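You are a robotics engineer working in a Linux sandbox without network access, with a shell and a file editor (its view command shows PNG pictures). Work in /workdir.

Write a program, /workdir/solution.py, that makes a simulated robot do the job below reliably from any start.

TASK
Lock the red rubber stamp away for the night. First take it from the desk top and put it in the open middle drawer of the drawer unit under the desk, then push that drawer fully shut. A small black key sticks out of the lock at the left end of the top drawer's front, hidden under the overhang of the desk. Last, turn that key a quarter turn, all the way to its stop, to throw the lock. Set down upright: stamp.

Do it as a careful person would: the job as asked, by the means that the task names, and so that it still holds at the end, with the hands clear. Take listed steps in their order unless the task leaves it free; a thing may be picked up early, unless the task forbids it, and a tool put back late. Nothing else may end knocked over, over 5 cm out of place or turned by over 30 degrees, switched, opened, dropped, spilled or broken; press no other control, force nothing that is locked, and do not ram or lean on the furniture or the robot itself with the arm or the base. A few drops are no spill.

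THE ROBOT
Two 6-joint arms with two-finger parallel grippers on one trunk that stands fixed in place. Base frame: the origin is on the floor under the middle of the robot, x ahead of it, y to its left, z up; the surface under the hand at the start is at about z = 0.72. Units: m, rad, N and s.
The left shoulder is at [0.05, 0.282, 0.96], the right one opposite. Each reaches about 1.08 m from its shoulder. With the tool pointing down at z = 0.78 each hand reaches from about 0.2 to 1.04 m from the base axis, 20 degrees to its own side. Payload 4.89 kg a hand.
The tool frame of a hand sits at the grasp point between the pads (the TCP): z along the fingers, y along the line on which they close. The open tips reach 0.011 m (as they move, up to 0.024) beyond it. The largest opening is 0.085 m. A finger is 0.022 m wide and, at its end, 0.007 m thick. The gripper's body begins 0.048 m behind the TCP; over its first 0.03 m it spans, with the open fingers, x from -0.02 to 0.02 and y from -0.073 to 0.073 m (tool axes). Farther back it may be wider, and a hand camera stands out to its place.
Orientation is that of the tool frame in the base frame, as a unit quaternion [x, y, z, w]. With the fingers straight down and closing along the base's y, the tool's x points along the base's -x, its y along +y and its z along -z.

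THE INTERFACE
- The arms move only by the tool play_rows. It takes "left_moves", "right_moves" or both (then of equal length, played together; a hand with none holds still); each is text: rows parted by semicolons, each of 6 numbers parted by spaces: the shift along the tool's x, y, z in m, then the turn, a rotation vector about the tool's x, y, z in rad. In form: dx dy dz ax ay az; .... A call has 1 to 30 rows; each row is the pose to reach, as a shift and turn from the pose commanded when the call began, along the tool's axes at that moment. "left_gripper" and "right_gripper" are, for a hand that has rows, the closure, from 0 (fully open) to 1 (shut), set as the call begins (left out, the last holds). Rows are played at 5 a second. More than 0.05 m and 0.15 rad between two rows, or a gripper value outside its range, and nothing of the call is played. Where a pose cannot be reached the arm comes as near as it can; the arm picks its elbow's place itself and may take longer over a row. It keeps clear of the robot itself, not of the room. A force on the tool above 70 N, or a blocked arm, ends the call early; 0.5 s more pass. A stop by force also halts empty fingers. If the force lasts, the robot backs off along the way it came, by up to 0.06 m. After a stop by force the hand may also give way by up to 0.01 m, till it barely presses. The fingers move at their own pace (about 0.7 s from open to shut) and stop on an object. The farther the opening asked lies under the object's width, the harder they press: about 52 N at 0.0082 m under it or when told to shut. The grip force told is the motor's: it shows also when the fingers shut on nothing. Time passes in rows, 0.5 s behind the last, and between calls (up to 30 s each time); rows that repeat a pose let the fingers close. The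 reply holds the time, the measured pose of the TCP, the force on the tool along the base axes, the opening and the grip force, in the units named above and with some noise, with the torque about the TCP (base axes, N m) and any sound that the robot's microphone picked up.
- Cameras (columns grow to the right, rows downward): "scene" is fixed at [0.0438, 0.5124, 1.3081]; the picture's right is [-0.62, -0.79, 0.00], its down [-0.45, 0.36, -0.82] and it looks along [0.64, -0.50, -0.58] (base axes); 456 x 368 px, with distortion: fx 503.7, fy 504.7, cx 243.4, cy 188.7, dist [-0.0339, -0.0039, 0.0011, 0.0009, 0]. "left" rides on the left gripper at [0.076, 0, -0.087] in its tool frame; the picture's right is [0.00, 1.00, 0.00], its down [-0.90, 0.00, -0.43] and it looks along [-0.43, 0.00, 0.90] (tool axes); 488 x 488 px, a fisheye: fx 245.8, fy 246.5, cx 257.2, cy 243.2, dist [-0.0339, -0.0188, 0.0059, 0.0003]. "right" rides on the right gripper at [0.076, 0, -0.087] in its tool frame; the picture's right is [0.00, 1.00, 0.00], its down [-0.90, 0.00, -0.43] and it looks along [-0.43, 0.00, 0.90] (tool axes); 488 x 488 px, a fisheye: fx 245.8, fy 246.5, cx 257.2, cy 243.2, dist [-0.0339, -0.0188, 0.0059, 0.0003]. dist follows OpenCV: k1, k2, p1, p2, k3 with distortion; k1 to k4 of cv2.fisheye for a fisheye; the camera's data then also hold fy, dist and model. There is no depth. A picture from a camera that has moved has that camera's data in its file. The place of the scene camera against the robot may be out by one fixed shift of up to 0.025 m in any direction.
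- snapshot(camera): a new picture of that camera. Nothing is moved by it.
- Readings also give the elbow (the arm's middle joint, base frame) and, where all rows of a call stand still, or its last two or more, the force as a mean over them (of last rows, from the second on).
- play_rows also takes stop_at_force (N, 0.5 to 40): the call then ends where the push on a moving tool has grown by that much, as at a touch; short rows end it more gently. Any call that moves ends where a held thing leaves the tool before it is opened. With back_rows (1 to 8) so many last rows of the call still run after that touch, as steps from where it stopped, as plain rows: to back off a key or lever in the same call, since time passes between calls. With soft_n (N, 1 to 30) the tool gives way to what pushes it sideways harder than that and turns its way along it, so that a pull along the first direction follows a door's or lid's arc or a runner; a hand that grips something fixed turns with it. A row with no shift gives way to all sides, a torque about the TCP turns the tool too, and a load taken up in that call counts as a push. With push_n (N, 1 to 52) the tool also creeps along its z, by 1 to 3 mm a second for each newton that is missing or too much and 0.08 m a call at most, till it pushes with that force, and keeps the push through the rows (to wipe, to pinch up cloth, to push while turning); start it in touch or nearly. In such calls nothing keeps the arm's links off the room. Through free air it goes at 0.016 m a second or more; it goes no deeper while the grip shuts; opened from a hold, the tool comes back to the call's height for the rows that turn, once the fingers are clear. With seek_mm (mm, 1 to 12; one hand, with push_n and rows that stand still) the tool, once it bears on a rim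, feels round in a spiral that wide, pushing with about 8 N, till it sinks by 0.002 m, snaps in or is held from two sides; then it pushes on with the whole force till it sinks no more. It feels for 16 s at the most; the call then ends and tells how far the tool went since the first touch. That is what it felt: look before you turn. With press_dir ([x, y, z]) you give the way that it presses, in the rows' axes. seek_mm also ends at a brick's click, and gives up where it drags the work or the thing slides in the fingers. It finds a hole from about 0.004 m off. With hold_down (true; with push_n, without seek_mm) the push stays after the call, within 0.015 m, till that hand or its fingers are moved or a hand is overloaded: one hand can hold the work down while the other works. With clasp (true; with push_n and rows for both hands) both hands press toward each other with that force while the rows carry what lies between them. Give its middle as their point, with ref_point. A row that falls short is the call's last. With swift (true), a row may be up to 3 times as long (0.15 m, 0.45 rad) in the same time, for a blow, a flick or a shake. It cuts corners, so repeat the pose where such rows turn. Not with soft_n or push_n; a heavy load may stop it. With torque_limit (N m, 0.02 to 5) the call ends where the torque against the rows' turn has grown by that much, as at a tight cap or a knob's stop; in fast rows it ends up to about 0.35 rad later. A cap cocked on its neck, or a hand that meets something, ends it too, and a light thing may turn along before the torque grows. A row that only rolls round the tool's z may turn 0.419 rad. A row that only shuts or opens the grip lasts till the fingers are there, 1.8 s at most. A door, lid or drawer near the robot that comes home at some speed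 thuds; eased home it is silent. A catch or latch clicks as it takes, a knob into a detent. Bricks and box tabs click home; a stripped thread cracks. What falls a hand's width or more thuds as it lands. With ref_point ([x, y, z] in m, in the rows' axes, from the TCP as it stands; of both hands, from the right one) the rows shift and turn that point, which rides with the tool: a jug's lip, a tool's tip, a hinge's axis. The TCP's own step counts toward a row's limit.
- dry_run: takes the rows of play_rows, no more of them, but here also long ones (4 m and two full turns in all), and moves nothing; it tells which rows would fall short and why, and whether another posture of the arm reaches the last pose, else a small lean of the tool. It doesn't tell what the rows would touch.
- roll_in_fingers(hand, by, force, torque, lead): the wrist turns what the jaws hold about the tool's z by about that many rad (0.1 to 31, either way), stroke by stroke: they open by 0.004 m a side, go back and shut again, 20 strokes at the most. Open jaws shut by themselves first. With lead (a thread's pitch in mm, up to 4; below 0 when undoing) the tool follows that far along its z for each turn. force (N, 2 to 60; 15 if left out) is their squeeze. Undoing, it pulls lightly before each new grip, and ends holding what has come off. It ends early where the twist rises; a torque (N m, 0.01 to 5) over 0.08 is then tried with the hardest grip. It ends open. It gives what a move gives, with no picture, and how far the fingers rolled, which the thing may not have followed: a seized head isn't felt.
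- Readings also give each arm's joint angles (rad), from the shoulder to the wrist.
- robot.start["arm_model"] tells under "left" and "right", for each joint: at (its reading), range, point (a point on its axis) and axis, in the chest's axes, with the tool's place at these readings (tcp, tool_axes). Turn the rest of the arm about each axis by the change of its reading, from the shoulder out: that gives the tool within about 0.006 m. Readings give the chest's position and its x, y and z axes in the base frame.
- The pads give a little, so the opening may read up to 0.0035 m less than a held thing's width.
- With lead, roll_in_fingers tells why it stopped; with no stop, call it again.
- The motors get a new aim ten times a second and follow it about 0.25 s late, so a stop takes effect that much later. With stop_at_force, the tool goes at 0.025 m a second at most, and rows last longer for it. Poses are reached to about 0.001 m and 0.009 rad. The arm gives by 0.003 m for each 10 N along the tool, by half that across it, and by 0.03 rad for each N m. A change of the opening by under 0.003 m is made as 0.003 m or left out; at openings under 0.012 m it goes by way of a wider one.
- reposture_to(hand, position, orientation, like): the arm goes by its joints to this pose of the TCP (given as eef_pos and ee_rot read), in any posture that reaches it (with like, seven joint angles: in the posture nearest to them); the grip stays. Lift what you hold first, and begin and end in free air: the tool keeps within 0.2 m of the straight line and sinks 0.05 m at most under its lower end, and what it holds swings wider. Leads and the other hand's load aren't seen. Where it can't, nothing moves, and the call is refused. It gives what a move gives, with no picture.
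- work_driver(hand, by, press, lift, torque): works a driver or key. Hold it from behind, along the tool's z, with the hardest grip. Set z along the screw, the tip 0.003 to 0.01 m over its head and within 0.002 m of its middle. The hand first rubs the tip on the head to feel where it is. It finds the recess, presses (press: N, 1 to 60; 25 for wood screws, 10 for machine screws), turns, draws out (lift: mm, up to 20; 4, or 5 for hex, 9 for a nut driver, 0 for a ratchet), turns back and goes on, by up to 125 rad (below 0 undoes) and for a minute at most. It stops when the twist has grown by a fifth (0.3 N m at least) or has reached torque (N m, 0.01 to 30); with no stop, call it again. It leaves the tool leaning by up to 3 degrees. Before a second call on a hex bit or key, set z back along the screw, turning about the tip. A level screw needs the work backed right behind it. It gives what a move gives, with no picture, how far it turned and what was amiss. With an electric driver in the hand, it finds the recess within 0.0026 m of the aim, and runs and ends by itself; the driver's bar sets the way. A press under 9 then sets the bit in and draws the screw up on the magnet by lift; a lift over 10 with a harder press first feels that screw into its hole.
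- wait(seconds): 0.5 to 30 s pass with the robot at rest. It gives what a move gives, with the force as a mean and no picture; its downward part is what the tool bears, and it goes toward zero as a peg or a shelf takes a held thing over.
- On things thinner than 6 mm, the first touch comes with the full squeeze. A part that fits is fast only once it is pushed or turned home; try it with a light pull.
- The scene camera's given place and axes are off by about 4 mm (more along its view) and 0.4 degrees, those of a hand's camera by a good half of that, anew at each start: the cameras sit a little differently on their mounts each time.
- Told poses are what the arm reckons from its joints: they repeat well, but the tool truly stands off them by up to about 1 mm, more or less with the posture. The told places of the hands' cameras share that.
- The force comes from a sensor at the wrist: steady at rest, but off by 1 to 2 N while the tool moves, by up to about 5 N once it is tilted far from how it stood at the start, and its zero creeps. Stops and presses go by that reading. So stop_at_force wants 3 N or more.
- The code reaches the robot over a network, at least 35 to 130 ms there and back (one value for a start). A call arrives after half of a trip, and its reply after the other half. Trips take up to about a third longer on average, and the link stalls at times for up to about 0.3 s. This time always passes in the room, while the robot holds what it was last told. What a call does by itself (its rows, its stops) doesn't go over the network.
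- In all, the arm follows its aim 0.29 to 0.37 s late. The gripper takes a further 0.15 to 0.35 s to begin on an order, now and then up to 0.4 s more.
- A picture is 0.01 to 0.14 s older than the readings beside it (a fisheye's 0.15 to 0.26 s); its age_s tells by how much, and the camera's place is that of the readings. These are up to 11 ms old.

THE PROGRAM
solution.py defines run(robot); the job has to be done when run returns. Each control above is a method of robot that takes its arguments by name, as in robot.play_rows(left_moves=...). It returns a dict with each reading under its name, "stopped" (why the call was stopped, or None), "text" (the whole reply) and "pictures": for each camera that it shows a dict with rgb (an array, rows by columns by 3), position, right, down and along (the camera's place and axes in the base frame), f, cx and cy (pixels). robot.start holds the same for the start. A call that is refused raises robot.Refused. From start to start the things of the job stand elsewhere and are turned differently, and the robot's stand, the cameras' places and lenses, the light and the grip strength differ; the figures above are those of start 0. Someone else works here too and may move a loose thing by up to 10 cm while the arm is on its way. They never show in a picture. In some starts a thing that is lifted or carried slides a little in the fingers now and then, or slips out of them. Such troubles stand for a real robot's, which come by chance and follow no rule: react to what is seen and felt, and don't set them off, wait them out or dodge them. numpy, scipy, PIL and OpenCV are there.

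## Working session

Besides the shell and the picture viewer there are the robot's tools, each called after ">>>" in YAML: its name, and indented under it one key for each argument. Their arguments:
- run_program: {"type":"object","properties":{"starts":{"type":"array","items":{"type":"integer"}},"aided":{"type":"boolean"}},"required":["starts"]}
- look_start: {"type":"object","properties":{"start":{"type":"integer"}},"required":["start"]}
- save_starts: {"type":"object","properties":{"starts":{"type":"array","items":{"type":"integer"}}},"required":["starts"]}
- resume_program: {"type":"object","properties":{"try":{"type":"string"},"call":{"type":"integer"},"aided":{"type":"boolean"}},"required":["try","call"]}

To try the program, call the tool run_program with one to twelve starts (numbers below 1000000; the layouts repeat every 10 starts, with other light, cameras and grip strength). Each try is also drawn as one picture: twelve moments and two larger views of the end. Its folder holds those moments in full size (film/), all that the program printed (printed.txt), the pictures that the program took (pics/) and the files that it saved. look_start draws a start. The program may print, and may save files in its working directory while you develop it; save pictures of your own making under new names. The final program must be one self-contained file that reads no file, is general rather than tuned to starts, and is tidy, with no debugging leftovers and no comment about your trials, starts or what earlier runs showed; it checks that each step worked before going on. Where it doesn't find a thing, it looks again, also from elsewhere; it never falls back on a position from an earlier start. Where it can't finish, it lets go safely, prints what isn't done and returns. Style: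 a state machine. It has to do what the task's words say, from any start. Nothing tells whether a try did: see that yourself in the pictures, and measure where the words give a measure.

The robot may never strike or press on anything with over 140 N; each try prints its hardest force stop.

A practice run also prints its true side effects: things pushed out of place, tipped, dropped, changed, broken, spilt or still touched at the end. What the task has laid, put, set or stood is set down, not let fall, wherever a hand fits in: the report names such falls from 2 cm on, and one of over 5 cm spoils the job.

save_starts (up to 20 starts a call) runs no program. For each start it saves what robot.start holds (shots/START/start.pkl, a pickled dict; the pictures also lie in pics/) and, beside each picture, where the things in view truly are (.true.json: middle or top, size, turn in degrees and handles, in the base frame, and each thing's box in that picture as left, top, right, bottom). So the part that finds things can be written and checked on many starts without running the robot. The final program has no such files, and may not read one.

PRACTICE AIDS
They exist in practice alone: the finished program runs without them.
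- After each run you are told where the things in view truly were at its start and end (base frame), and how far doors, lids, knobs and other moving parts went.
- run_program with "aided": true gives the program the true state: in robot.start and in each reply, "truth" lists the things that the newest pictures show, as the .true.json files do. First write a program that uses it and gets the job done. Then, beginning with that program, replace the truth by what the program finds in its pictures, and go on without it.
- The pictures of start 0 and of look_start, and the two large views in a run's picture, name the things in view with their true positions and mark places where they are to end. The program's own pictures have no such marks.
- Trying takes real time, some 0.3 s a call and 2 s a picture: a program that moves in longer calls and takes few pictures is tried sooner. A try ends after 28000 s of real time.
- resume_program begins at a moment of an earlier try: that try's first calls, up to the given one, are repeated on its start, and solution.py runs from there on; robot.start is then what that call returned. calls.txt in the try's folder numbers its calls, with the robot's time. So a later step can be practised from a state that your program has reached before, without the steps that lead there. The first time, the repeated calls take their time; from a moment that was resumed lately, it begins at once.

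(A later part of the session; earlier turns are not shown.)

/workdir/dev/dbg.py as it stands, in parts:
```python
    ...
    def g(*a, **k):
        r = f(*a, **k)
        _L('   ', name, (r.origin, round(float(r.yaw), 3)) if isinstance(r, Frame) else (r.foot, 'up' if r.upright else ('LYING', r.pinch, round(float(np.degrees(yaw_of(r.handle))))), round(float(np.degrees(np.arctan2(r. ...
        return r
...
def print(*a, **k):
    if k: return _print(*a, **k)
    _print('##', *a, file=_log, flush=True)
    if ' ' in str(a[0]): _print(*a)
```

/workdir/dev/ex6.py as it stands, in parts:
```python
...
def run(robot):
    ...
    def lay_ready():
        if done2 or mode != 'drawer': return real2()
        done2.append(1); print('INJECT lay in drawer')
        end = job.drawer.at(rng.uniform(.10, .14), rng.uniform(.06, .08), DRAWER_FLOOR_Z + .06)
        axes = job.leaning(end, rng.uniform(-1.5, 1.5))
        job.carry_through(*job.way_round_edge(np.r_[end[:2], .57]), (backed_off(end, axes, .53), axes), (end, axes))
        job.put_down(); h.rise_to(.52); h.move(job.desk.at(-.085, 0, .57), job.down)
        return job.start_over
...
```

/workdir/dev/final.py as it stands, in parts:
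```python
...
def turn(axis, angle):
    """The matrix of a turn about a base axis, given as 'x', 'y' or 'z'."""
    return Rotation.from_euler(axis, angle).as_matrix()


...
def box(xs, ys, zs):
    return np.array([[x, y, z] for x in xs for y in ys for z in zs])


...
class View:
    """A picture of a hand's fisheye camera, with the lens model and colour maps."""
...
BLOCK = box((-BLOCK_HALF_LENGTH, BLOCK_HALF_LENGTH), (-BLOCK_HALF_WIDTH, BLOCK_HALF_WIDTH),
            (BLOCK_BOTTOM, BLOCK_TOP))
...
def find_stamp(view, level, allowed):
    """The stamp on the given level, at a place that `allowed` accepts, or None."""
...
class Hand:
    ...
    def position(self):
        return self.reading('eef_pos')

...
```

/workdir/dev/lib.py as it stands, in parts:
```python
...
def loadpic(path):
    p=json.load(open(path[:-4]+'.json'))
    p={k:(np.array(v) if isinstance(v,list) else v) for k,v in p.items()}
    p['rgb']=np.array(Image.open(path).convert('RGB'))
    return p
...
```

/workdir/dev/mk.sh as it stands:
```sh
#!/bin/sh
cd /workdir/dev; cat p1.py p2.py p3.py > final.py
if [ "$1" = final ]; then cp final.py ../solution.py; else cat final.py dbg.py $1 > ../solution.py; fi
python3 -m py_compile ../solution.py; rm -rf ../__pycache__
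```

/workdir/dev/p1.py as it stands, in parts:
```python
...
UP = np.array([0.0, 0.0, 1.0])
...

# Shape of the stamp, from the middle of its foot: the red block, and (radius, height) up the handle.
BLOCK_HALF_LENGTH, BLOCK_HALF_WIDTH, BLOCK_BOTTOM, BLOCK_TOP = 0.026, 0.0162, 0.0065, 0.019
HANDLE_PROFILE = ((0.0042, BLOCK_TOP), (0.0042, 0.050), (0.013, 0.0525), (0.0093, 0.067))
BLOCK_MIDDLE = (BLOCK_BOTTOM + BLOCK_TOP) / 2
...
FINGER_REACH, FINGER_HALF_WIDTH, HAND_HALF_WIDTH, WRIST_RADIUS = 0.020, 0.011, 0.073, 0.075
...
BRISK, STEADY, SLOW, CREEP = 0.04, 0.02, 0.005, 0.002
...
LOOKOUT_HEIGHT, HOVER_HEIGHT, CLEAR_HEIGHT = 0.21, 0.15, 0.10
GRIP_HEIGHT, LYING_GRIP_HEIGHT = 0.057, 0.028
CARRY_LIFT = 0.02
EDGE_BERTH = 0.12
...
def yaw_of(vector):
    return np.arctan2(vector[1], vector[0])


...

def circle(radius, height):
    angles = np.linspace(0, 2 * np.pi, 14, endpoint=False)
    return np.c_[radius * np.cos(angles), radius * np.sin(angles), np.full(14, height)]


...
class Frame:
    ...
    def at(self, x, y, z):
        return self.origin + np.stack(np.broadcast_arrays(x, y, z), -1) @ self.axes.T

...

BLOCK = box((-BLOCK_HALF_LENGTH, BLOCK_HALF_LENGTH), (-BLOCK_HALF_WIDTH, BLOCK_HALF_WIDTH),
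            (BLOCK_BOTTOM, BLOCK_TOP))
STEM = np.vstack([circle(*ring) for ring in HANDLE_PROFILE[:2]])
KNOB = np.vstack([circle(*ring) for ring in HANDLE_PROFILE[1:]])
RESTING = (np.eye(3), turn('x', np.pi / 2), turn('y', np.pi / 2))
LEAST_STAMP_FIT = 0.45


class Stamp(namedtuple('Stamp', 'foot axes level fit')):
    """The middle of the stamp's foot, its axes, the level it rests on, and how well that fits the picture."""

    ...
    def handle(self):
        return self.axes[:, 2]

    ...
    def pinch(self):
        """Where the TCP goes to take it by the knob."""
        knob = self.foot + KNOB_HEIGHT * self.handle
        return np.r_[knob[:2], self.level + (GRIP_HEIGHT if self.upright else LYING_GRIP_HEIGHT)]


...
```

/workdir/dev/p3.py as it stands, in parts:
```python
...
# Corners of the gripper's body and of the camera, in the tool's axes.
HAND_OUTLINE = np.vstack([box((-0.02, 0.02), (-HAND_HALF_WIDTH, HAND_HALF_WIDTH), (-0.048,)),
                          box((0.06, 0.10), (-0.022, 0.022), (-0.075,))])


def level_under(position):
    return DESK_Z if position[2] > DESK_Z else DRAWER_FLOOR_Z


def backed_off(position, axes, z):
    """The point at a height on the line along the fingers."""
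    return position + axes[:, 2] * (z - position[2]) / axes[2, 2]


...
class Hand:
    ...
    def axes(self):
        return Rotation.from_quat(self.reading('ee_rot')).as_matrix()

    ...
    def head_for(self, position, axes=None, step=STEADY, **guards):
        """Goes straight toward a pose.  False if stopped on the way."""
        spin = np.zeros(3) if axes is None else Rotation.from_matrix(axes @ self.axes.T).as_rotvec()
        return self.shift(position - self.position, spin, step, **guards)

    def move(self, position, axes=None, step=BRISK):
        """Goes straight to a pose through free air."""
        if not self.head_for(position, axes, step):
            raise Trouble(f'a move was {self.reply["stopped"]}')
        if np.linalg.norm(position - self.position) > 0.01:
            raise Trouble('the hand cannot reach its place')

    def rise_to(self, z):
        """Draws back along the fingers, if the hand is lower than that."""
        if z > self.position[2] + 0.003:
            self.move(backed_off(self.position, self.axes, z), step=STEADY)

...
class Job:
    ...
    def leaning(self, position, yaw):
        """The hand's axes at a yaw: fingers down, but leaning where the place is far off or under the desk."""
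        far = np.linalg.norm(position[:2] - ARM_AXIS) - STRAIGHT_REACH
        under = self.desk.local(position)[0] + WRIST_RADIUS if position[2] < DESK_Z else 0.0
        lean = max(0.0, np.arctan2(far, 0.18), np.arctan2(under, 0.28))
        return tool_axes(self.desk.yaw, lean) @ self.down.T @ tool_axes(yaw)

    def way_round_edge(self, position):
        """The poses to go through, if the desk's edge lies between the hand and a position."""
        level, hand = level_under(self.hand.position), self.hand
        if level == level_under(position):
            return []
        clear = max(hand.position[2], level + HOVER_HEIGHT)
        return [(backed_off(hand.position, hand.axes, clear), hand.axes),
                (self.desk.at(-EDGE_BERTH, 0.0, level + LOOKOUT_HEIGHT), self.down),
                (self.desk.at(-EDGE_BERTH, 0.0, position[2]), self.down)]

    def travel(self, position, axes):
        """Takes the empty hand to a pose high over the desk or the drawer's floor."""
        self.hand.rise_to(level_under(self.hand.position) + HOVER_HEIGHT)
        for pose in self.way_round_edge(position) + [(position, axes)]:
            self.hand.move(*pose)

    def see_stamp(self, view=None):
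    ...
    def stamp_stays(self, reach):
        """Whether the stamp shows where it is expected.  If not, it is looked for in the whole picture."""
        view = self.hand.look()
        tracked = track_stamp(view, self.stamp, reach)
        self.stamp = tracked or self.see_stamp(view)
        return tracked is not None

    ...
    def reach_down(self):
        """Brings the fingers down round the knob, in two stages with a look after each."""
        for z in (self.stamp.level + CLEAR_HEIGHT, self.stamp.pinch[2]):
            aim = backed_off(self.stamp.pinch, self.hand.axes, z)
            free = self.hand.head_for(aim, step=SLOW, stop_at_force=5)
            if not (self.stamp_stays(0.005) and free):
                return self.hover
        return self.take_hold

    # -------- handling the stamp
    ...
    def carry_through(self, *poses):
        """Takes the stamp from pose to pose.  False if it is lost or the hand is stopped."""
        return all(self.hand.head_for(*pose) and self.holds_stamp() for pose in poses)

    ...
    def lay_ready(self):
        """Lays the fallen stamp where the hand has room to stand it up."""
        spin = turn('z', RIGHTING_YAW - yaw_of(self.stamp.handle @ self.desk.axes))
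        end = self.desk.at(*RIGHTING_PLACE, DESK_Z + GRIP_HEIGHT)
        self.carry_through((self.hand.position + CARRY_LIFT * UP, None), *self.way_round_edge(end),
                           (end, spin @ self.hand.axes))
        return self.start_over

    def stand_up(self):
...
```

```bash
cd /workdir/dev && for f in t11 t12 t13; do echo "--- $f"; head -40 $f.py | cut -c1-200; done
```

```text
--- t11
from kin import *
import final as F
q0=L.at.copy()
for fx,cy in ((.708,-.2),(.708,-.1),(.808,-.15)):
  B=boxes(fx,cy,.34); B={k:v for k,v in B.items() if k in('desk','rail','chest','col')}
  for y in (-.1,.1):
    row=[]
    for x in (-.13,-.085,-.06,-.04,-.02,0,.03,.06,.1):
        best=None
        for lean in range(0,50,2):
            p=np.array([fx-.17+x,cy+y,.395]); A=F.turn('y',-np.radians(lean))@F.tool_axes(0)
            q=follow(L,q0,[fx-.29,cy,.9],F.tool_axes(),6)[-1][0]
            q,e=follow(L,q,p,A,6)[-1]
            C=L.caps(q); C.pop('cam'); c=clear(C,B,1)[0]
            if c[0]>.02 and e<1e-3: best=(lean,c[1]); break
        row.append((x,best))
    print(fx,cy,y,row)
# standing up
for fx,cy in ((.708,-.2),(.708,-.1),(.808,-.15),(.808,-.1)):
  B=boxes(fx,cy,.34)
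  for hd in (-90,90):
    q=follow(L,q0,[fx-.09,cy+.1,.87],F.tool_axes(),6)[-1][0]; o=[]
    for pt,z in ((0,.87),(-45,.87),(-45,.748),(-45,.82),(45,.82),(45,.775),(45,.87)):
        q,e=follow(L,q,[fx-.09,cy+.1,z],F.tool_axes(np.radians(hd),np.radians(pt)),8)[-1]
        o.append((round(e,3),clear(L.caps(q),B,1)[0],round(q[5],2)))
    print(fx,cy,hd,o[2],o[5])
--- t12
import glob,re,sys,numpy as np,json
from lib import loadpic
import final as F
from multiprocessing import Pool
def model(hl,hw,z0,z1,prof):
    F.BLOCK_TOP=z1
    F.BLOCK=F.box((-hl,hl),(-hw,hw),(z0,z1)); P=((prof[0][0],z1),)+prof
    F.STEM=np.vstack([F.circle(*r) for r in P[:2]]); F.KNOB=np.vstack([F.circle(*r) for r in P[1:]])
M={'old':(.027,.017,.002,.023,((.006,.043),(.0138,.055),(.0115,.067))),
   'opt':(.026,.0162,.0065,.0191,((.0042,.050),(.013,.0525),(.0093,.067))),
   'mid':(.0265,.0165,.005,.020,((.005,.046),(.0135,.054),(.010,.067)))}
data=[]
for d in sorted(glob.glob('../runs/011_start*')):
    t=open(d+'/log.txt').read().split('\n'); fs=sorted(glob.glob(d+'/pics/*left.png'))[1:]
    k=0; last=None
    for l in t:
        m=re.search(r'\(\[([^\]]*)\], ([-0-9.]+), ([0-9.]+)\)',l)
        if m and not l.startswith('    '): last=[float(v) for v in m[1].split(',')]
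        if l.startswith(('    find_desk_edge','    find_key','    overlap')): k+=1
        if l.startswith('## pick_up'): k+=1
        if l.startswith('    find_stamp'):
            if 'None' not in l: data.append((fs[k],last))
            k+=1
def job(a):
    name,(f,T)=a; model(*M[name]); v=F.View(loadpic(f)); lv=.72 if v.position[2]>.8 else .367
    S=F.find_stamp(v,lv,lambda p:np.linalg.norm(p[:2]-v.position[:2])<.4)
    h=round(v.position[2]-lv-.087,2) if lv>.5 else -1
    return (h,np.nan,np.nan,0,9) if not S else (h,*((S.foot[:2]-T[:2])*1e3),S.fit,S.tilt)
with Pool(8) as p:
  for name in M:
    r=np.array(p.map(job,[(name,d) for d in data])); print(name)
    for h in np.unique(r[:,0]):
        q=r[r[:,0]==h]; g=q[np.hypot(q[:,1],q[:,2])<15]
        print(' ',h,len(q),len(g),'err',g[:,1:3].mean(0).round(1),g[:,1:3].std(0).round(1),'fit',q[:,3].min().round(2),q[:,3].mean().round(2),'lying',(q[:,4]>.3).sum())
--- t13
import glob,re,sys,numpy as np,json
from lib import loadpic
import final as F
from multiprocessing import Pool
def model(hl,hw,z0,z1,prof):
    F.BLOCK_TOP=z1
    F.BLOCK=F.box((-hl,hl),(-hw,hw),(z0,z1)); P=((prof[0][0],z1),)+prof
    F.STEM=np.vstack([F.circle(*r) for r in P[:2]]); F.KNOB=np.vstack([F.circle(*r) for r in P[1:]])
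M={'old':(.027,.017,.002,.023,((.006,.043),(.0138,.055),(.0115,.067))),
   'opt':(.026,.0162,.0065,.0191,((.0042,.050),(.013,.0525),(.0093,.067))),
   'mid':(.0265,.0165,.005,.020,((.005,.046),(.0135,.054),(.010,.067)))}
data=[]
for d in sorted(glob.glob('../runs/011_start*')):
    t=open(d+'/log.txt').read().split('\n'); fs=sorted(glob.glob(d+'/pics/*left.png'))[1:]
    k=0; last=None
    for l in t:
        m=re.search(r'\(\[([^\]]*)\], ([-0-9.]+), ([0-9.]+)\)',l)
        if m and not l.startswith('    '): last=[float(v) for v in m[1].split(',')]
        if l.startswith(('    find_desk_edge','    find_key','    overlap')): k+=1
        if l.startswith('## pick_up'): k+=1
        if l.startswith('    find_stamp'):
            if 'None' not in l: data.append((fs[k],last))
            k+=1
def job(a):
    name,(f,T)=a; model(*M[name]); v=F.View(loadpic(f)); lv=.72 if v.position[2]>.8 else .367
    S=F.find_stamp(v,lv,lambda p:np.linalg.norm(p[:2]-v.position[:2])<.4)
    h=round(v.position[2]-lv-.087,2) if lv>.5 else -1
    return (h,np.nan,np.nan,0,9) if not S else (h,*((S.foot[:2]-T[:2])*1e3),S.fit,S.tilt)
for d in data:
    v=F.View(loadpic(d[0]))
    if abs(v.position[2]-.72-.187)<.01:
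        r=job(('opt',d))
        if r[4]>.3: print(d,r)
```

```bash
cd /workdir/dev && cat > t18.py <<'EOF'
import glob,re,sys,numpy as np
from lib import loadpic
import final as F
from multiprocessing import Pool
B=F.BLOCK.copy(); R0=F.RESTING; R1=(np.eye(3),F.turn('x',1.62),F.turn('y',1.92))
def sole(ins,z): return np.vstack([B,F.box((-.026+ins,.026-ins),(-.0162+ins,.0162-ins),(z,))])
M={'now':(B,R0),'rest':(B,R1),'sole':(sole(.002,.001),R1)}
data=[]
for d in sorted(glob.glob('../runs/011_start*')):
    t=open(d+'/log.txt').read().split('\n'); fs=sorted(glob.glob(d+'/pics/*left.png'))[1:]
    k=0; last=None
    for l in t:
        m=re.search(r'\(\[([^\]]*)\], ([-0-9.]+), ([0-9.]+)\)',l)
        if m and not l.startswith('    '): last=[float(v) for v in m[1].split(',')]
        if l.startswith(('    find_desk_edge','    find_key','    overlap')): k+=1
        if l.startswith('## pick_up'): k+=1
        if l.startswith('    find_stamp'):
            if 'None' not in l: data.append((fs[k],last))
            k+=1
def job(a):
    name,(f,T)=a; F.BLOCK,F.RESTING=M[name]; v=F.View(loadpic(f)); lv=.72 if v.position[2]>.8 else .367
    S=F.find_stamp(v,lv,lambda p:np.linalg.norm(p[:2]-v.position[:2])<.4)
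    h=round(v.position[2]-lv-.087,2) if lv>.5 else -1
    return (h,np.nan,np.nan,0,9) if not S else (h,*((S.foot[:2]-T[:2])*1e3),S.fit,not S.upright)
if __name__=='__main__':
 with Pool(2) as p:
  for name in M:
    r=np.array(p.map(job,[(name,d) for d in data])); print(name)
    for h in np.unique(r[:,0]):
        q=r[r[:,0]==h]; g=q[np.hypot(q[:,1],q[:,2])<15]
        print(' ',h,len(q),len(g),'err',g[:,1:3].mean(0).round(1),g[:,1:3].std(0).round(1),'fit',q[:,3].min().round(2),q[:,3].mean().round(2),'lying',(q[:,4]>.3).sum())
EOF
time python3 t18.py
```

```text
now
  -1.0 12 12 err [ 0.3 -0.1] [1.6 1.5] fit 0.69 0.86 lying 0
  0.06 12 12 err [ 0.4 -0.1] [1.5 1.6] fit 0.85 0.9 lying 0
  0.1 15 15 err [-0.5 -0.6] [3.5 2.1] fit 0.84 0.91 lying 1
  0.15 17 17 err [ 0.5 -0.4] [1.2 1.6] fit 0.9 0.93 lying 0
  0.21 12 12 err [ 0.2 -0.8] [2.1 1.8] fit 0.71 0.86 lying 0
rest
  -1.0 12 12 err [ 0.3 -0.1] [1.6 1.5] fit 0.69 0.86 lying 0
  0.06 12 12 err [ 0.4 -0.1] [1.5 1.6] fit 0.85 0.9 lying 0
  0.1 15 15 err [-0.5 -0.6] [3.4 2.1] fit 0.84 0.91 lying 1
  0.15 17 17 err [ 0.5 -0.4] [1.2 1.6] fit 0.9 0.93 lying 0
  0.21 12 12 err [ 0.2 -0.8] [2.1 1.8] fit 0.71 0.86 lying 0
sole
  -1.0 12 12 err [ 0.3 -0.1] [1.6 1.5] fit 0.69 0.86 lying 0
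  0.06 12 12 err [ 0.4 -0.1] [1.5 1.6] fit 0.85 0.9 lying 0
  0.1 15 15 err [ 0.4 -0.2] [1.4 1.7] fit 0.82 0.91 lying 0
  0.15 17 17 err [ 0.5 -0.4] [1.2 1.6] fit 0.9 0.93 lying 0
  0.21 12 12 err [ 0.1 -0.8] [2.  1.8] fit 0.7 0.86 lying 0
real	0m55.554s
user	1m46.515s
sys	0m0.889s
```

```bash
cd /workdir/dev && cp p1.py p1_b.py && cp p3.py p3_b.py && python3 - <<'EOF'
def sub(path, *pairs):
    s=open(path).read()
    for a,b in pairs:
        assert s.count(a)==1,(a,s.count(a))
        s=s.replace(a,b)
    open(path,'w').write(s)
sub('p1.py',
("""# Shape of the stamp, from the middle of its foot: the red block, and (radius, height) up the handle.
BLOCK_HALF_LENGTH, BLOCK_HALF_WIDTH, BLOCK_BOTTOM, BLOCK_TOP = 0.026, 0.0162, 0.0065, 0.019
""","""# Shape of the stamp, from the middle of its foot: the red block on its sole, and (radius, height) up the handle.
BLOCK_HALF_LENGTH, BLOCK_HALF_WIDTH, BLOCK_BOTTOM, BLOCK_TOP = 0.026, 0.0162, 0.0065, 0.019
SOLE_HALF_LENGTH, SOLE_HALF_WIDTH, SOLE_BOTTOM = 0.024, 0.0142, 0.001
"""),
("""BLOCK = box((-BLOCK_HALF_LENGTH, BLOCK_HALF_LENGTH), (-BLOCK_HALF_WIDTH, BLOCK_HALF_WIDTH),
            (BLOCK_BOTTOM, BLOCK_TOP))
""","""BLOCK = np.vstack([slab(BLOCK_HALF_LENGTH, BLOCK_HALF_WIDTH, BLOCK_BOTTOM, BLOCK_TOP),
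                   slab(SOLE_HALF_LENGTH, SOLE_HALF_WIDTH, SOLE_BOTTOM)])
"""),
("""def circle(radius""","""def slab(half_length, half_width, *heights):
    return box((-half_length, half_length), (-half_width, half_width), heights)


def circle(radius"""),
("""RESTING = (np.eye(3), turn('x', np.pi / 2), turn('y', np.pi / 2))
LEAST_STAMP_FIT = 0.45
""","""LEAST_STAMP_FIT = 0.45

# The stamp rests on its sole, or on its knob and a long or a short side of the block.
RESTING = (np.eye(3), turn('x', np.radians(93)), turn('y', np.radians(110)))
"""),
("GRIP_HEIGHT, LYING_GRIP_HEIGHT = 0.057, 0.028","GRIP_HEIGHT, LYING_GRIP_HEIGHT = 0.057, 0.025"),
)
sub('p3.py',
("""HAND_OUTLINE = np.vstack([box((-0.02, 0.02), (-HAND_HALF_WIDTH, HAND_HALF_WIDTH), (-0.048,)),
                          box((0.06, 0.10), (-0.022, 0.022), (-0.075,))])
""","""HAND_OUTLINE = np.vstack([slab(0.02, HAND_HALF_WIDTH, -0.048), box((0.06, 0.10), (-0.022, 0.022), (-0.075,))])
"""),
('''    def way_round_edge(self, position):
        """The poses to go through, if the desk's edge lies between the hand and a position."""
        level, hand = level_under(self.hand.position), self.hand
        if level == level_under(position):
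            return []
        clear = max(hand.position[2], level + HOVER_HEIGHT)
        return [(backed_off(hand.position, hand.axes, clear), hand.axes),
                (self.desk.at(-EDGE_BERTH, 0.0, level + LOOKOUT_HEIGHT), self.down),
                (self.desk.at(-EDGE_BERTH, 0.0, position[2]), self.down)]

    def travel(self, position, axes):
        """Takes the empty hand to a pose high over the desk or the drawer's floor."""
        self.hand.rise_to(level_under(self.hand.position) + HOVER_HEIGHT)
        for pose in self.way_round_edge(position) + [(position, axes)]:
            self.hand.move(*pose)
''','''    def route(self, position, axes):
        """The poses that lead to a pose: round the desk's edge, and through the middle of the wrist's range."""
        level, hand, way = level_under(self.hand.position), self.hand, []
        if level != level_under(position):
            clear = max(hand.position[2], level + HOVER_HEIGHT)
            way = [(backed_off(hand.position, hand.axes, clear), hand.axes),
                   (self.desk.at(-EDGE_BERTH, 0.0, level + LOOKOUT_HEIGHT), self.down),
                   (self.desk.at(-EDGE_BERTH, 0.0, position[2]), self.down)]
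        elif abs(yaw_of(-axes[:, 0]) - yaw_of(-hand.axes[:, 0])) > 2.5:
            way = [(hand.position, self.leaning(hand.position, self.desk.yaw))]
        return way + [(position, axes)]

    def travel(self, position, axes):
        """Takes the empty hand to a pose high over the desk or the drawer's floor."""
        self.hand.rise_to(level_under(self.hand.position) + HOVER_HEIGHT)
        for pose in self.route(position, axes):
            self.hand.move(*pose)
'''),
('''        """Brings the fingers down round the knob, in two stages with a look after each."""
        for z in (self.stamp.level + CLEAR_HEIGHT, self.stamp.pinch[2]):
            aim = backed_off(self.stamp.pinch, self.hand.axes, z)
            free = self.hand.head_for(aim, step=SLOW, stop_at_force=5)
            if not (self.stamp_stays(0.005) and free):
                return self.hover
        return self.take_hold
''','''        """Brings the fingers down round the knob in two stages, with a look after each that shows the stamp."""
        stages = ((self.stamp.level + CLEAR_HEIGHT, True), (self.stamp.pinch[2], self.stamp.upright))
        for z, in_view in stages:
            aim = backed_off(self.stamp.pinch, self.hand.axes, z)
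            free = self.hand.head_for(aim, step=SLOW, stop_at_force=5)
            if not free or (in_view and not self.stamp_stays(0.005)):
                return self.hover
        return self.take_hold
'''),
('''        self.carry_through((self.hand.position + CARRY_LIFT * UP, None), *self.way_round_edge(end),
                           (end, spin @ self.hand.axes))
        return self.start_over
''','''        if self.carry_through((self.hand.position + CARRY_LIFT * UP, None)):
            self.carry_through(*self.route(end, spin @ self.hand.axes))
        return self.start_over
'''),
)
s=open('ex6.py').read()
s=s.replace("*job.way_round_edge(np.r_[end[:2], .57]), (backed_off","*job.route(np.r_[end[:2], .57], job.down)[:-1], (backed_off")
open('ex6.py','w').write(s)
EOF
./mk.sh ex6.py && python3 t16.py 2>&1 | head -1
```

```text
82 none 0 up 0 err [3.  3.7 6.9] yaw [0.9 2.4 5.1] fit [0.53 0.7  0.88] wrong side 0
```

>>> run_program:
  starts: [0,1,3,6]
  aided: true

```text
start 0: the program ran to its end; ended at 194 s after 96 calls; force stops 0; side effects: none; picture: runs/016_start0/film.png
truly, at the start (base frame, m): paid stamp middle [0.796, 0.066, 0.753], turned -45.0 degrees; inside of the pedestal middle drawer top [0.678, -0.1, 0.367], turned -90.0 degrees; pedestal middle drawer middle [0.658, -0.1, 0.397], slid to 0.34 (shut 0.0, open 0.36); pedestal key middle [0.788, 0.063, 0.517], turned to 0.0 degrees (shut 0.0, open 90.0); inkjet printer power key middle [0.993, -0.262, 0.949], slid to -0.0 (shut 0.0, open 0.002); printer head cleaning key middle [0.989, -0.392, 0.936], slid to -0.0 (shut 0.0, open 0.002); inkjet printer copy key middle [0.998, -0.392, 0.966], slid to -0.0 (shut 0.0, open 0.002); printer paper cassette middle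 [1.066, -0.232, 0.786], slid to 0.0 (shut 0.0, open 0.3); black tank cap middle [1.049, 0.082, 0.853], turned -90.0 degrees; card game box middle [1.032, 0.232, 0.733], turned -81.0 degrees; memo sheet middle [1.025, 0.224, 0.72], its own corners [[0.963, 0.293, 0.72], [0.978, 0.143, 0.72], [1.088, 0.155, 0.721], [1.072, 0.304, 0.72]], 100% lying open; black ink tank middle [1.049, 0.082, 0.809], turned -90.0 degrees; desk telephone speaker key middle [1.052, 0.409, 0.757], slid to -0.0 (shut 0.0, open 0.002); frilled cloth trim middle [1.026, 0.437, 0.732]; yellow ink tank middle [1.093, 0.082, 0.809], turned -90.0 degrees; desk telephone hash key middle [1.048, 0.436, 0.755], slid to -0.0 (shut 0.0, open 0.002)
truly, at the end (base frame, m): paid stamp middle [0.553, -0.017, 0.401], turned 180.0 degrees; inside of the pedestal middle drawer top [0.678, -0.1, 0.367], turned -90.0 degrees; pedestal middle drawer middle [0.658, -0.1, 0.397], slid to 0.3397 (shut 0.0, open 0.36); pedestal key middle [0.788, 0.063, 0.517], turned to 0.0 degrees (shut 0.0, open 90.0); tape roll middle [0.578, -0.12, 0.376], turned -90.0 degrees; well done stamp middle [0.688, 0.0, 0.401], turned -90.0 degrees; tape roll middle [0.668, -0.205, 0.376], turned -90.0 degrees; tape roll middle [0.758, -0.12, 0.376], turned -90.0 degrees; desk fan vanes middle [0.236, -0.704, 0.825], turned to 0.0 degrees (shut 0.0, open 180.0)
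truly, parts that move: pedestal middle drawer slides from 0 (shut) to 360 (open) mm: 340 at the start, 339.7 to 340 on the way, 339.7 at the end; pedestal key turns from 0 (shut) to 90 (open) degrees: 0 at the start, 0 to 0 on the way, 0 at the end; inkjet printer power key slides from 0 (shut) to 2 (open) mm: -0 at the start, -0 to -0 on the way, -0 at the end; printer head cleaning key slides from 0 (shut) to 2 (open) mm: -0 at the start, -0 to -0 on the way, -0 at the end; inkjet printer copy key slides from 0 (shut) to 2 (open) mm: -0 at the start, -0 to -0 on the way, -0 at the end; printer paper cassette slides from 0 (shut) to 300 (open) mm: 0 at the start, 0 to 0 on the way, 0 at the end; desk telephone speaker key slides from 0 (shut) to 2 (open) mm: -0 at the start, -0 to -0 on the way, -0 at the end; desk telephone hash key slides from 0 (shut) to 2 (open) mm: -0 at the start, -0 to -0 on the way, -0 at the end
INJECT drawer
INJECT lay in drawer
The stamp is locked away.

start 1: the program ran to its end; ended at 217 s after 103 calls; force stops 0; side effects: none; picture: runs/016_start1/film.png
truly, at the start (base frame, m): paid stamp middle [0.876, 0.275, 0.753], turned -73.0 degrees; inside of the pedestal middle drawer top [0.678, -0.1, 0.367], turned -90.0 degrees; pedestal middle drawer middle [0.658, -0.1, 0.397], slid to 0.34 (shut 0.0, open 0.36); pedestal key middle [0.788, 0.063, 0.517], turned to 0.0 degrees (shut 0.0, open 90.0); inkjet printer power key middle [0.993, -0.262, 0.949], slid to -0.0 (shut 0.0, open 0.002); printer head cleaning key middle [0.989, -0.392, 0.936], slid to -0.0 (shut 0.0, open 0.002); inkjet printer copy key middle [0.998, -0.392, 0.966], slid to -0.0 (shut 0.0, open 0.002)
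truly, at the end (base frame, m): paid stamp middle [0.557, -0.022, 0.401], turned -176.0 degrees; inside of the pedestal middle drawer top [0.68, -0.1, 0.367], turned -90.0 degrees; pedestal middle drawer middle [0.66, -0.1, 0.397], slid to 0.3378 (shut 0.0, open 0.36); pedestal key middle [0.788, 0.063, 0.517], turned to 0.0 degrees (shut 0.0, open 90.0); tape roll middle [0.58, -0.12, 0.376], turned -90.0 degrees; well done stamp middle [0.69, 0.0, 0.401], turned -90.0 degrees; tape roll middle [0.67, -0.205, 0.376], turned -90.0 degrees; tape roll middle [0.76, -0.12, 0.376], turned -90.0 degrees; desk fan vanes middle [0.236, -0.704, 0.825], turned to 0.0 degrees (shut 0.0, open 180.0)
truly, parts that move: pedestal middle drawer slides from 0 (shut) to 360 (open) mm: 340 at the start, 337.8 to 340 on the way, 337.8 at the end; pedestal key turns from 0 (shut) to 90 (open) degrees: 0 at the start, 0 to 0 on the way, 0 at the end; inkjet printer power key slides from 0 (shut) to 2 (open) mm: -0 at the start, -0 to -0 on the way, -0 at the end; printer head cleaning key slides from 0 (shut) to 2 (open) mm: -0 at the start, -0 to -0 on the way, -0 at the end; inkjet printer copy key slides from 0 (shut) to 2 (open) mm: -0 at the start, -0 to -0 on the way, -0 at the end; desk fan vanes turns from 0 (shut) to 180 (open) degrees: 0 at the start, 0 to 0 on the way, 0 at the end; desk telephone speaker key slides from 0 (shut) to 2 (open) mm: -0 at the start, -0 to -0 on the way, -0 at the end; desk telephone hash key slides from 0 (shut) to 2 (open) mm: -0 at the start, -0 to -0 on the way, -0 at the end
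INJECT drawer
INJECT lay in drawer
The stamp is locked away.

start 3: the program ran to its end; ended at 143 s after 72 calls; force stops 0; side effects: none; picture: runs/016_start3/film.png
truly, at the start (base frame, m): paid stamp middle [0.781, 0.066, 0.753], turned 152.0 degrees; inside of the pedestal middle drawer top [0.628, -0.1, 0.367], turned -90.0 degrees; pedestal middle drawer middle [0.608, -0.1, 0.397], slid to 0.34 (shut 0.0, open 0.36); pedestal key middle [0.738, 0.063, 0.517], turned to 0.0 degrees (shut 0.0, open 90.0); inkjet printer power key middle [0.943, -0.262, 0.949], slid to -0.0 (shut 0.0, open 0.002); printer head cleaning key middle [0.939, -0.392, 0.936], slid to -0.0 (shut 0.0, open 0.002); inkjet printer copy key middle [0.948, -0.392, 0.966], slid to -0.0 (shut 0.0, open 0.002); frilled cloth trim middle [0.976, 0.437, 0.732]; desk telephone speaker key middle [1.002, 0.409, 0.757], slid to -0.0 (shut 0.0, open 0.002); desk telephone hash key middle [0.998, 0.436, 0.755], slid to -0.0 (shut 0.0, open 0.002); card game box middle [0.982, 0.232, 0.733], turned -81.0 degrees; desk telephone zero key middle [0.998, 0.456, 0.755], slid to -0.0 (shut 0.0, open 0.002); memo sheet middle [0.975, 0.224, 0.72], its own corners [[0.913, 0.293, 0.72], [0.928, 0.143, 0.72], [1.038, 0.155, 0.721], [1.022, 0.304, 0.72]], 100% lying open; desk telephone star key middle [0.998, 0.476, 0.755], slid to -0.0 (shut 0.0, open 0.002); desk telephone nine key middle [1.015, 0.436, 0.762], slid to -0.0 (shut 0.0, open 0.002); computer mouse middle [0.885, 0.617, 0.739], turned -28.0 degrees
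truly, at the end (base frame, m): paid stamp middle [0.505, -0.019, 0.401], turned 95.0 degrees; inside of the pedestal middle drawer top [0.628, -0.1, 0.367], turned -90.0 degrees; pedestal middle drawer middle [0.608, -0.1, 0.397], slid to 0.34 (shut 0.0, open 0.36); pedestal key middle [0.738, 0.063, 0.517], turned to 0.0 degrees (shut 0.0, open 90.0); tape roll middle [0.528, -0.12, 0.376], turned -90.0 degrees; well done stamp middle [0.638, 0.0, 0.401], turned -90.0 degrees; tape roll middle [0.618, -0.205, 0.376], turned -90.0 degrees; tape roll middle [0.708, -0.12, 0.376], turned -90.0 degrees; printer head cleaning key middle [0.939, -0.392, 0.936], slid to -0.0 (shut 0.0, open 0.002)
truly, parts that move: pedestal middle drawer slides from 0 (shut) to 360 (open) mm: 340 at the start, 340 to 340 on the way, 340 at the end; pedestal key turns from 0 (shut) to 90 (open) degrees: 0 at the start, 0 to 0 on the way, 0 at the end; inkjet printer power key slides from 0 (shut) to 2 (open) mm: -0 at the start, -0 to -0 on the way, -0 at the end; printer head cleaning key slides from 0 (shut) to 2 (open) mm: -0 at the start, -0 to -0 on the way, -0 at the end; inkjet printer copy key slides from 0 (shut) to 2 (open) mm: -0 at the start, -0 to -0 on the way, -0 at the end; desk telephone speaker key slides from 0 (shut) to 2 (open) mm: -0 at the start, -0 to -0 on the way, -0 at the end; desk telephone hash key slides from 0 (shut) to 2 (open) mm: -0 at the start, -0 to -0 on the way, -0 at the end; desk telephone zero key slides from 0 (shut) to 2 (open) mm: -0 at the start, -0 to -0 on the way, -0 at the end
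INJECT desk
The stamp is locked away.

start 6: the program ran to its end; ended at 143 s after 76 calls; force stops 0; side effects: none; picture: runs/016_start6/film.png
truly, at the start (base frame, m): paid stamp middle [0.629, -0.01, 0.753], turned -163.0 degrees; inside of the pedestal middle drawer top [0.578, -0.1, 0.367], turned -90.0 degrees; pedestal middle drawer middle [0.558, -0.1, 0.397], slid to 0.34 (shut 0.0, open 0.36); pedestal key middle [0.688, 0.063, 0.517], turned to 0.0 degrees (shut 0.0, open 90.0); printer head cleaning key middle [0.889, -0.392, 0.936], slid to -0.0 (shut 0.0, open 0.002); inkjet printer power key middle [0.893, -0.262, 0.949], slid to -0.0 (shut 0.0, open 0.002); inkjet printer copy key middle [0.898, -0.392, 0.966], slid to -0.0 (shut 0.0, open 0.002); card game box middle [0.932, 0.232, 0.733], turned -81.0 degrees; memo sheet middle [0.925, 0.224, 0.72], its own corners [[0.863, 0.293, 0.72], [0.878, 0.143, 0.72], [0.988, 0.155, 0.721], [0.972, 0.304, 0.72]], 100% lying open; black ink tank middle [0.949, 0.082, 0.809], turned -90.0 degrees; desk telephone speaker key middle [0.952, 0.409, 0.757], slid to -0.0 (shut 0.0, open 0.002); yellow ink tank middle [0.993, 0.082, 0.809], turned -90.0 degrees; frilled cloth trim middle [0.926, 0.437, 0.732]; desk telephone hash key middle [0.948, 0.436, 0.755], slid to -0.0 (shut 0.0, open 0.002); printer paper cassette middle [0.966, -0.232, 0.786], slid to 0.0 (shut 0.0, open 0.3); desk telephone nine key middle [0.965, 0.436, 0.762], slid to -0.0 (shut 0.0, open 0.002)
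truly, at the end (base frame, m): paid stamp middle [0.453, -0.03, 0.401], turned 89.0 degrees; inside of the pedestal middle drawer top [0.578, -0.1, 0.367], turned -90.0 degrees; pedestal middle drawer middle [0.558, -0.1, 0.397], slid to 0.34 (shut 0.0, open 0.36); pedestal key middle [0.688, 0.063, 0.517], turned to 0.0 degrees (shut 0.0, open 90.0); tape roll middle [0.478, -0.12, 0.376], turned -90.0 degrees; well done stamp middle [0.588, 0.0, 0.401], turned -90.0 degrees; tape roll middle [0.568, -0.205, 0.376], turned -90.0 degrees; tape roll middle [0.658, -0.12, 0.376], turned -90.0 degrees; inkjet printer power key middle [0.893, -0.262, 0.949], slid to -0.0 (shut 0.0, open 0.002)
truly, parts that move: pedestal middle drawer slides from 0 (shut) to 360 (open) mm: 340 at the start, 340 to 340 on the way, 340 at the end; pedestal key turns from 0 (shut) to 90 (open) degrees: 0 at the start, 0 to 0 on the way, 0 at the end; printer head cleaning key slides from 0 (shut) to 2 (open) mm: -0 at the start, -0 to -0 on the way, -0 at the end; inkjet printer power key slides from 0 (shut) to 2 (open) mm: -0 at the start, -0 to -0 on the way, -0 at the end; inkjet printer copy key slides from 0 (shut) to 2 (open) mm: -0 at the start, -0 to -0 on the way, -0 at the end; desk telephone speaker key slides from 0 (shut) to 2 (open) mm: -0 at the start, -0 to -0 on the way, -0 at the end; desk telephone hash key slides from 0 (shut) to 2 (open) mm: -0 at the start, -0 to -0 on the way, -0 at the end; printer paper cassette slides from 0 (shut) to 300 (open) mm: 0 at the start, 0 to 0 on the way, 0 at the end
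INJECT desk
The stamp is locked away.
```

```bash
cd /workdir; for n in 1; do echo == $n; sed -n '/INJECT lay/,$p' runs/016_start$n/log.txt | sed -e 's/T \[[^]]*\]//; s/array//g; s/the force on the tool changed by as much as/STOP/' | cut -c1-170 | head -90; done
```

```text
== 1
## INJECT lay in drawer
  66.4 l [0.7164 0.1063 0.8701] [ 0.1 -0.1 84.4] F [ 0.  -0.5 -0.5]  w 0.0276 56.0   [([0.717, 0.083, 0.862], 3.0, 90), 0.34, 0.0]
  70.3 l [ 0.5172 -0.1003  0.9297] [-0.1 -0.2  0.3] F [ 0.3  0.5 -0.3]  w 0.0276 55.9   [([0.539, -0.102, 0.921], 85.0, 87), 0.34, 0.0]
  74.9 l [ 0.517  -0.1002  0.5702] [ 0.1  0.3 -0.2] F [-0.4 -0.1  0.3]  w 0.0276 55.7   [([0.539, -0.102, 0.562], 85.0, 86), 0.34, 0.0]
  77.4 l [ 0.5932 -0.039   0.5298] [-4.4 -9.  51.5] F [-0.7 -0.5  0. ]  w 0.0276 55.3   [([0.607, -0.058, 0.523], 34.0, 92), 0.34, 0.0]
  79.6 l [ 0.6086 -0.0375  0.4272] [-4.  -8.8 51.4] F [-0.5  0.   0.4]  w 0.0276 55.4   [([0.622, -0.057, 0.421], 34.0, 92), 0.34, 0.0]
  84.2 l [ 0.6099 -0.0385  0.3944] [-3.8 -8.9 51.4] F [-0.2 -0.3  1.3]  w 0.0276 56.0  ): STOP  [([0.623, -0.058, 0.388], 34.0, 92), 0.34, 0.0]
  86.3 l [ 0.6094 -0.0375  0.3946] [-3.8 -8.9 51.4] F [-0.3 -0.2  0.8]  w 0.0511 0.1   [([0.622, -0.055, 0.383], 36.0, 96), 0.34, 0.0]
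  88.6 l [ 0.5885 -0.037   0.5196] [-3.8 -8.9 51.4] F [-0.2 -0.1  0. ]  w 0.0511 0.0   [([0.622, -0.055, 0.383], 36.0, 96), 0.34, 0.0]
  91.2 l [ 0.5519 -0.1014  0.5698] [-0.5  0.   0.6] F [-0.3  0.3  0.3]  w 0.0511 0.1   [([0.622, -0.055, 0.383], 36.0, 96), 0.34, 0.0]
## start_over
  92.7 l [ 0.5521 -0.1013  0.5698] [-0.5  0.   0.6] F [-0.3  0.3  0.4]  w 0.0511 0.1   [([0.622, -0.055, 0.383], 36.0, 96), 0.34, 0.0]
    find_stamp (([ 0.6361, -0.0863,  0.3979]), ('LYING', ([ 0.6126, -0.0403,  0.392 ]), 117), -63, 0.68)
## hover
  96.0 l [ 0.5906 -0.0404  0.5165] [-5.4 -9.1 62.9] F [-0.3 -0.6  1. ]  w 0.0511 0.1   [([0.622, -0.055, 0.383], 36.0, 96), 0.34, 0.0]
    find_stamp (([ 0.6417, -0.0815,  0.3842]), ('LYING', ([ 0.6095, -0.037 ,  0.392 ]), 126), -144, 0.72)
## reach_down
  99.3 l [ 0.5957 -0.0364  0.4676] [-5.4 -9.  62.7] F [-0.4 -0.4  0.5]  w 0.0511 0.0   [([0.622, -0.055, 0.383], 36.0, 96), 0.34, 0.0]
    track_stamp (([ 0.6422, -0.0813,  0.3842]), ('LYING', ([ 0.61  , -0.0368,  0.392 ]), 126), -144, 0.69)
 103.6 l [ 0.6108 -0.0373  0.3934] [-5.4 -9.  62.7] F [-0.6 -0.5  1.4]  w 0.0511 0.0  ): STOP  [([0.622, -0.055, 0.383], 36.0, 96), 0.34, 0.0]
## hover
 106.0 l [ 0.5884 -0.0369  0.5171] [-5.4 -9.  62.7] F [-0.1 -0.2 -0.2]  w 0.0511 0.1   [([0.622, -0.055, 0.383], 36.0, 96), 0.34, 0.0]
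 107.3 l [ 0.5893 -0.0362  0.5174] [-4.3 -8.8 54.2] F [-0.3 -0.6  0.5]  w 0.0511 0.0   [([0.622, -0.055, 0.383], 36.0, 96), 0.34, 0.0]
    find_stamp (([ 0.6417, -0.0812,  0.3842]), ('LYING', ([ 0.6086, -0.0374,  0.392 ]), 127), -143, 0.72)
## reach_down
 110.7 l [ 0.5965 -0.037   0.4667] [-4.3 -8.8 54.2] F [-0.4 -0.3  0.9]  w 0.0511 0.1   [([0.622, -0.055, 0.383], 36.0, 96), 0.34, 0.0]
    track_stamp (([ 0.6426, -0.0815,  0.3842]), ('LYING', ([ 0.6095, -0.0377,  0.392 ]), 127), -143, 0.75)
 115.1 l [ 0.6092 -0.038   0.393 ] [-4.3 -8.8 54.2] F [-0.5 -0.3  1.3]  w 0.0511 0.0  ): STOP  [([0.622, -0.055, 0.383], 36.0, 96), 0.34, 0.0]
## hover
 117.4 l [ 0.5888 -0.0375  0.5168] [-4.3 -8.8 54.2] F [-0.3 -0.6  0.3]  w 0.0511 0.1   [([0.622, -0.055, 0.383], 36.0, 96), 0.34, 0.0]
 118.6 l [ 0.5887 -0.0376  0.5168] [-4.4 -8.7 52.6] F [-0.2 -0.4  0.1]  w 0.0511 0.1   [([0.622, -0.055, 0.383], 36.0, 96), 0.34, 0.0]
    find_stamp (([ 0.6421, -0.0815,  0.3842]), ('LYING', ([ 0.6089, -0.0378,  0.392 ]), 127), -143, 0.73)
## reach_down
 122.0 l [ 0.5962 -0.0379  0.4674] [-4.4 -8.7 52.6] F [-0.5 -0.1  1. ]  w 0.0511 0.2   [([0.622, -0.055, 0.383], 36.0, 96), 0.34, 0.0]
    track_stamp (([ 0.6424, -0.0813,  0.3842]), ('LYING', ([ 0.6091, -0.0376,  0.392 ]), 127), -143, 0.76)
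 126.3 l [ 0.6091 -0.0379  0.3931] [-4.4 -8.7 52.6] F [-0.6 -0.2  3.8]  w 0.0517 0.4   [([0.622, -0.055, 0.383], 36.0, 96), 0.34, 0.0]
## take_hold
 128.6 l [ 0.6093 -0.0386  0.3945] [-4.3 -8.8 52.6] F [-2.  -0.6  6.6]  w 0.0276 55.8   [([0.624, -0.056, 0.383], 39.0, 96), 0.3379, 0.0]
## lay_ready
 129.9 l [ 0.6095 -0.0375  0.4117] [-4.6 -8.7 52.6] F [-0.7 -0.2 -0.3]  w 0.0276 55.1   [([0.624, -0.054, 0.4], 39.0, 96), 0.3379, 0.0]
 132.1 l [ 0.5915 -0.0376  0.5174] [-4.6 -8.7 52.6] F [-0.2 -0.3 -0.4]  w 0.0276 56.0   [([0.606, -0.054, 0.506], 39.0, 96), 0.3379, 0.0]
 134.6 l [ 0.5174 -0.1     0.5776] [ 0.3 -0.1  0.6] F [ 0.3 -0.3 -0.2]  w 0.0276 55.2   [([0.538, -0.099, 0.564], 92.0, 90), 0.3379, 0.0]
 137.6 l [ 0.5179 -0.1009  0.7771] [0.  0.1 0.1] F [-0.2 -0.2 -0.3]  w 0.0276 55.6   [([0.539, -0.1, 0.763], 92.0, 90), 0.3379, 0.0]
 142.1 l [0.7084 0.1996 0.7776] [-10.6   1.7 -89.7] F [-0.7 -0.5  0.2]  w 0.0272 55.6   [([0.704, 0.223, 0.766], -174.0, 94), 0.3379, 0.0]
## start_over
 146.1 l [0.7085 0.1996 0.7481] [-10.6   1.7 -89.7] F [ 0.1 -0.9  1.5]  w 0.0272 55.6  ): STOP  [([0.704, 0.223, 0.736], -174.0, 94), 0.3379, 0.0]
 148.0 l [0.7084 0.1997 0.7481] [-10.6   1.7 -89.7] F [-0.3 -0.7  1.2]  w 0.0517 0.1   [([0.704, 0.222, 0.736], -174.0, 96), 0.3379, 0.0]
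 150.4 l [0.7247 0.1876 0.8701] [-10.6   1.7 -89.7] F [-0.7 -0.3  0.4]  w 0.0517 0.1   [([0.704, 0.222, 0.736], -174.0, 96), 0.3379, 0.0]
    find_stamp (([0.704 , 0.2556, 0.7372]), ('LYING', ([0.7103, 0.2011, 0.745 ]), -83), 7, 0.6)
## hover
 154.4 l [0.7252 0.188  0.8699] [ 0.  -0.2  0.2] F [-0.7 -0.7  0.8]  w 0.0517 0.2   [([0.704, 0.222, 0.736], -174.0, 96), 0.3379, 0.0]
 158.2 l [0.7245 0.0767 0.8699] [-32.3  36.8  78.8] F [-0.7 -1.1  1. ]  w 0.0517 0.1   [([0.704, 0.222, 0.736], -174.0, 96), 0.3379, 0.0]
    find_stamp (([0.6998, 0.2575, 0.7372]), ('LYING', ([0.705 , 0.2028, 0.745 ]), -85), 5, 0.66)
## reach_down
 162.4 l [0.7145 0.1285 0.8206] [-32.2  36.8  78.8] F [-0.2 -1.7  0.8]  w 0.0517 0.1   [([0.704, 0.222, 0.736], -174.0, 96), 0.3379, 0.0]
    track_stamp (([0.6997, 0.2574, 0.7372]), ('LYING', ([0.7049, 0.2027, 0.745 ]), -85), 5, 0.68)
 167.9 l [0.7048 0.2026 0.7449] [-32.2  36.8  78.8] F [-0.1 -1.7  1. ]  w 0.0517 0.0   [([0.704, 0.222, 0.736], -174.0, 96), 0.3379, 0.0]
## take_hold
 170.1 l [0.705  0.2024 0.7453] [-32.4  36.6  78.8] F [ 0.5 -1.5  2.3]  w 0.0268 55.7   [([0.702, 0.222, 0.736], -176.0, 96), 0.3379, 0.0]
## stand_up
 171.6 l [0.7053 0.203  0.7948] [-32.3  36.8  78.8] F [-0.4 -1.4 -0.2]  w 0.0268 55.8   [([0.703, 0.223, 0.785], -176.0, 96), 0.3379, 0.0]
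 175.3 l [0.7051 0.2029 0.7961] [ 33.  -36.5  80. ] F [-0.7  0.7  1. ]  w 0.0268 55.7   [([0.707, 0.193, 0.776], -174.0, 6), 0.3379, 0.0]
## start_over
 178.4 l [0.7048 0.2025 0.7765] [ 33.  -36.5  79.9] F [-0.3  0.7  2.5]  w 0.0268 55.4  ): STOP  [([0.706, 0.193, 0.756], -174.0, 6), 0.3379, 0.0]
 180.5 l [0.7048 0.2025 0.7765] [ 33.  -36.5  79.9] F [-0.8  1.   1.8]  w 0.0517 0.1   [([0.705, 0.193, 0.753], -176.0, 0), 0.3379, 0.0]
 182.9 l [0.6957 0.2956 0.8696] [ 33.  -36.5  79.9] F [-0.8  0.2  1.6]  w 0.0517 0.0   [([0.705, 0.193, 0.753], -176.0, 0), 0.3379, 0.0]
    find_stamp (([0.7046, 0.1936, 0.72  ]), 'up', 5, 0.54)
## hover
 186.9 l [0.7045 0.1935 0.8707] [-0.5 -0.1  0.5] F [-0.1 -0.1  0.6]  w 0.0517 0.2   [([0.705, 0.193, 0.753], -176.0, 0), 0.3379, 0.0]
    find_stamp (([0.707 , 0.1914, 0.72  ]), 'up', 4, 0.92)
## reach_down
 190.4 l [0.7069 0.1905 0.8193] [-0.5 -0.1  0.5] F [-0.5 -0.4  1.3]  w 0.0517 0.2   [([0.705, 0.193, 0.753], -176.0, 0), 0.3379, 0.0]
    track_stamp (([0.7065, 0.1915, 0.72  ]), 'up', 4, 0.92)
 193.2 l [0.7064 0.1914 0.7772] [-0.5 -0.1  0.5] F [-0.2 -0.5  1. ]  w 0.0517 0.0   [([0.705, 0.193, 0.753], -176.0, 0), 0.3379, 0.0]
    track_stamp (([0.7052, 0.1911, 0.72  ]), 'up', 4, 0.89)
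## take_hold
 195.5 l [0.7065 0.1913 0.7774] [-0.3 -0.1  0.3] F [-0.5 -0.6  1.5]  w 0.0272 56.5   [([0.705, 0.191, 0.754], -175.0, 0), 0.3379, 0.0]
## lift
 196.9 l [0.7065 0.1915 0.7968] [-0.3 -0.1  0.3] F [-0.4 -0.5 -0.2]  w 0.0272 55.6   [([0.705, 0.191, 0.773], -175.0, 0), 0.3379, 0.0]
    overlap 0.97304106
 200.3 l [ 0.7182 -0.0198  0.7986] [0.2 0.1 0.3] F [-0.7 -0.3  0.2]  w 0.0272 56.0   [([0.717, -0.02, 0.775], -175.0, 1), 0.3379, 0.0]
    overlap 0.94664913
## carry
 203.1 l [ 0.5568 -0.0198  0.7981] [-0.1  0.2  0.3] F [ 0.4 -0.5  0.4]  w 0.0272 55.8   [([0.555, -0.021, 0.775], -176.0, 4), 0.3379, 0.0]
 207.4 l [ 0.5585 -0.0198  0.4642] [-0.1  0.2  0.3] F [-0.4 -0.3  0.6]  w 0.0272 55.6   [([0.557, -0.021, 0.441], -176.0, 4), 0.3379, 0.0]
## set_down
 212.5 l [ 0.5586 -0.02    0.4247] [-0.1  0.2  0.3] F [-0.1 -0.6  1.8]  w 0.0272 55.7  ): STOP  [([0.557, -0.021, 0.402], -176.0, 4), 0.3378, 0.0]
 214.7 l [ 0.5585 -0.02    0.4247] [-0.1  0.2  0.3] F [-0.4 -0.6  1.3]  w 0.0511 0.0   [([0.557, -0.022, 0.401], -176.0, 0), 0.3378, 0.0]
## check_stamp
 216.6 l [ 0.5584 -0.0199  0.5172] [-0.1  0.2  0.3] F [-0.2 -0.4  0.5]  w 0.0511 0.1   [([0.557, -0.022, 0.401], -176.0, 0), 0.3378, 0.0]
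```

```bash
cd /workdir && for n in 0 3 6; do echo == $n; sed -n '/INJECT/,$p' runs/016_start$n/log.txt | grep '^##' | cut -c4- | tr '\n' ' '; echo; grep -E 'blocked|left the tool|thud' runs/016_start$n/log.txt | cut -c1-200; done
```

```text
== 0
INJECT drawer start_over hover reach_down take_hold lay_ready INJECT lay in drawer start_over hover reach_down take_hold lay_ready start_over hover reach_down take_hold stand_up start_over hover reach_down take_hold lift carry set_down check_stamp <lambda> The stamp is locked away. 
== 3
INJECT desk start_over hover reach_down take_hold lay_ready start_over hover reach_down take_hold stand_up start_over hover reach_down take_hold lift carry set_down check_stamp <lambda> The stamp is locked away. 
== 6
INJECT desk start_over hover reach_down take_hold lay_ready start_over hover reach_down take_hold stand_up start_over hover reach_down take_hold lift carry set_down check_stamp <lambda> The stamp is locked away. 
```

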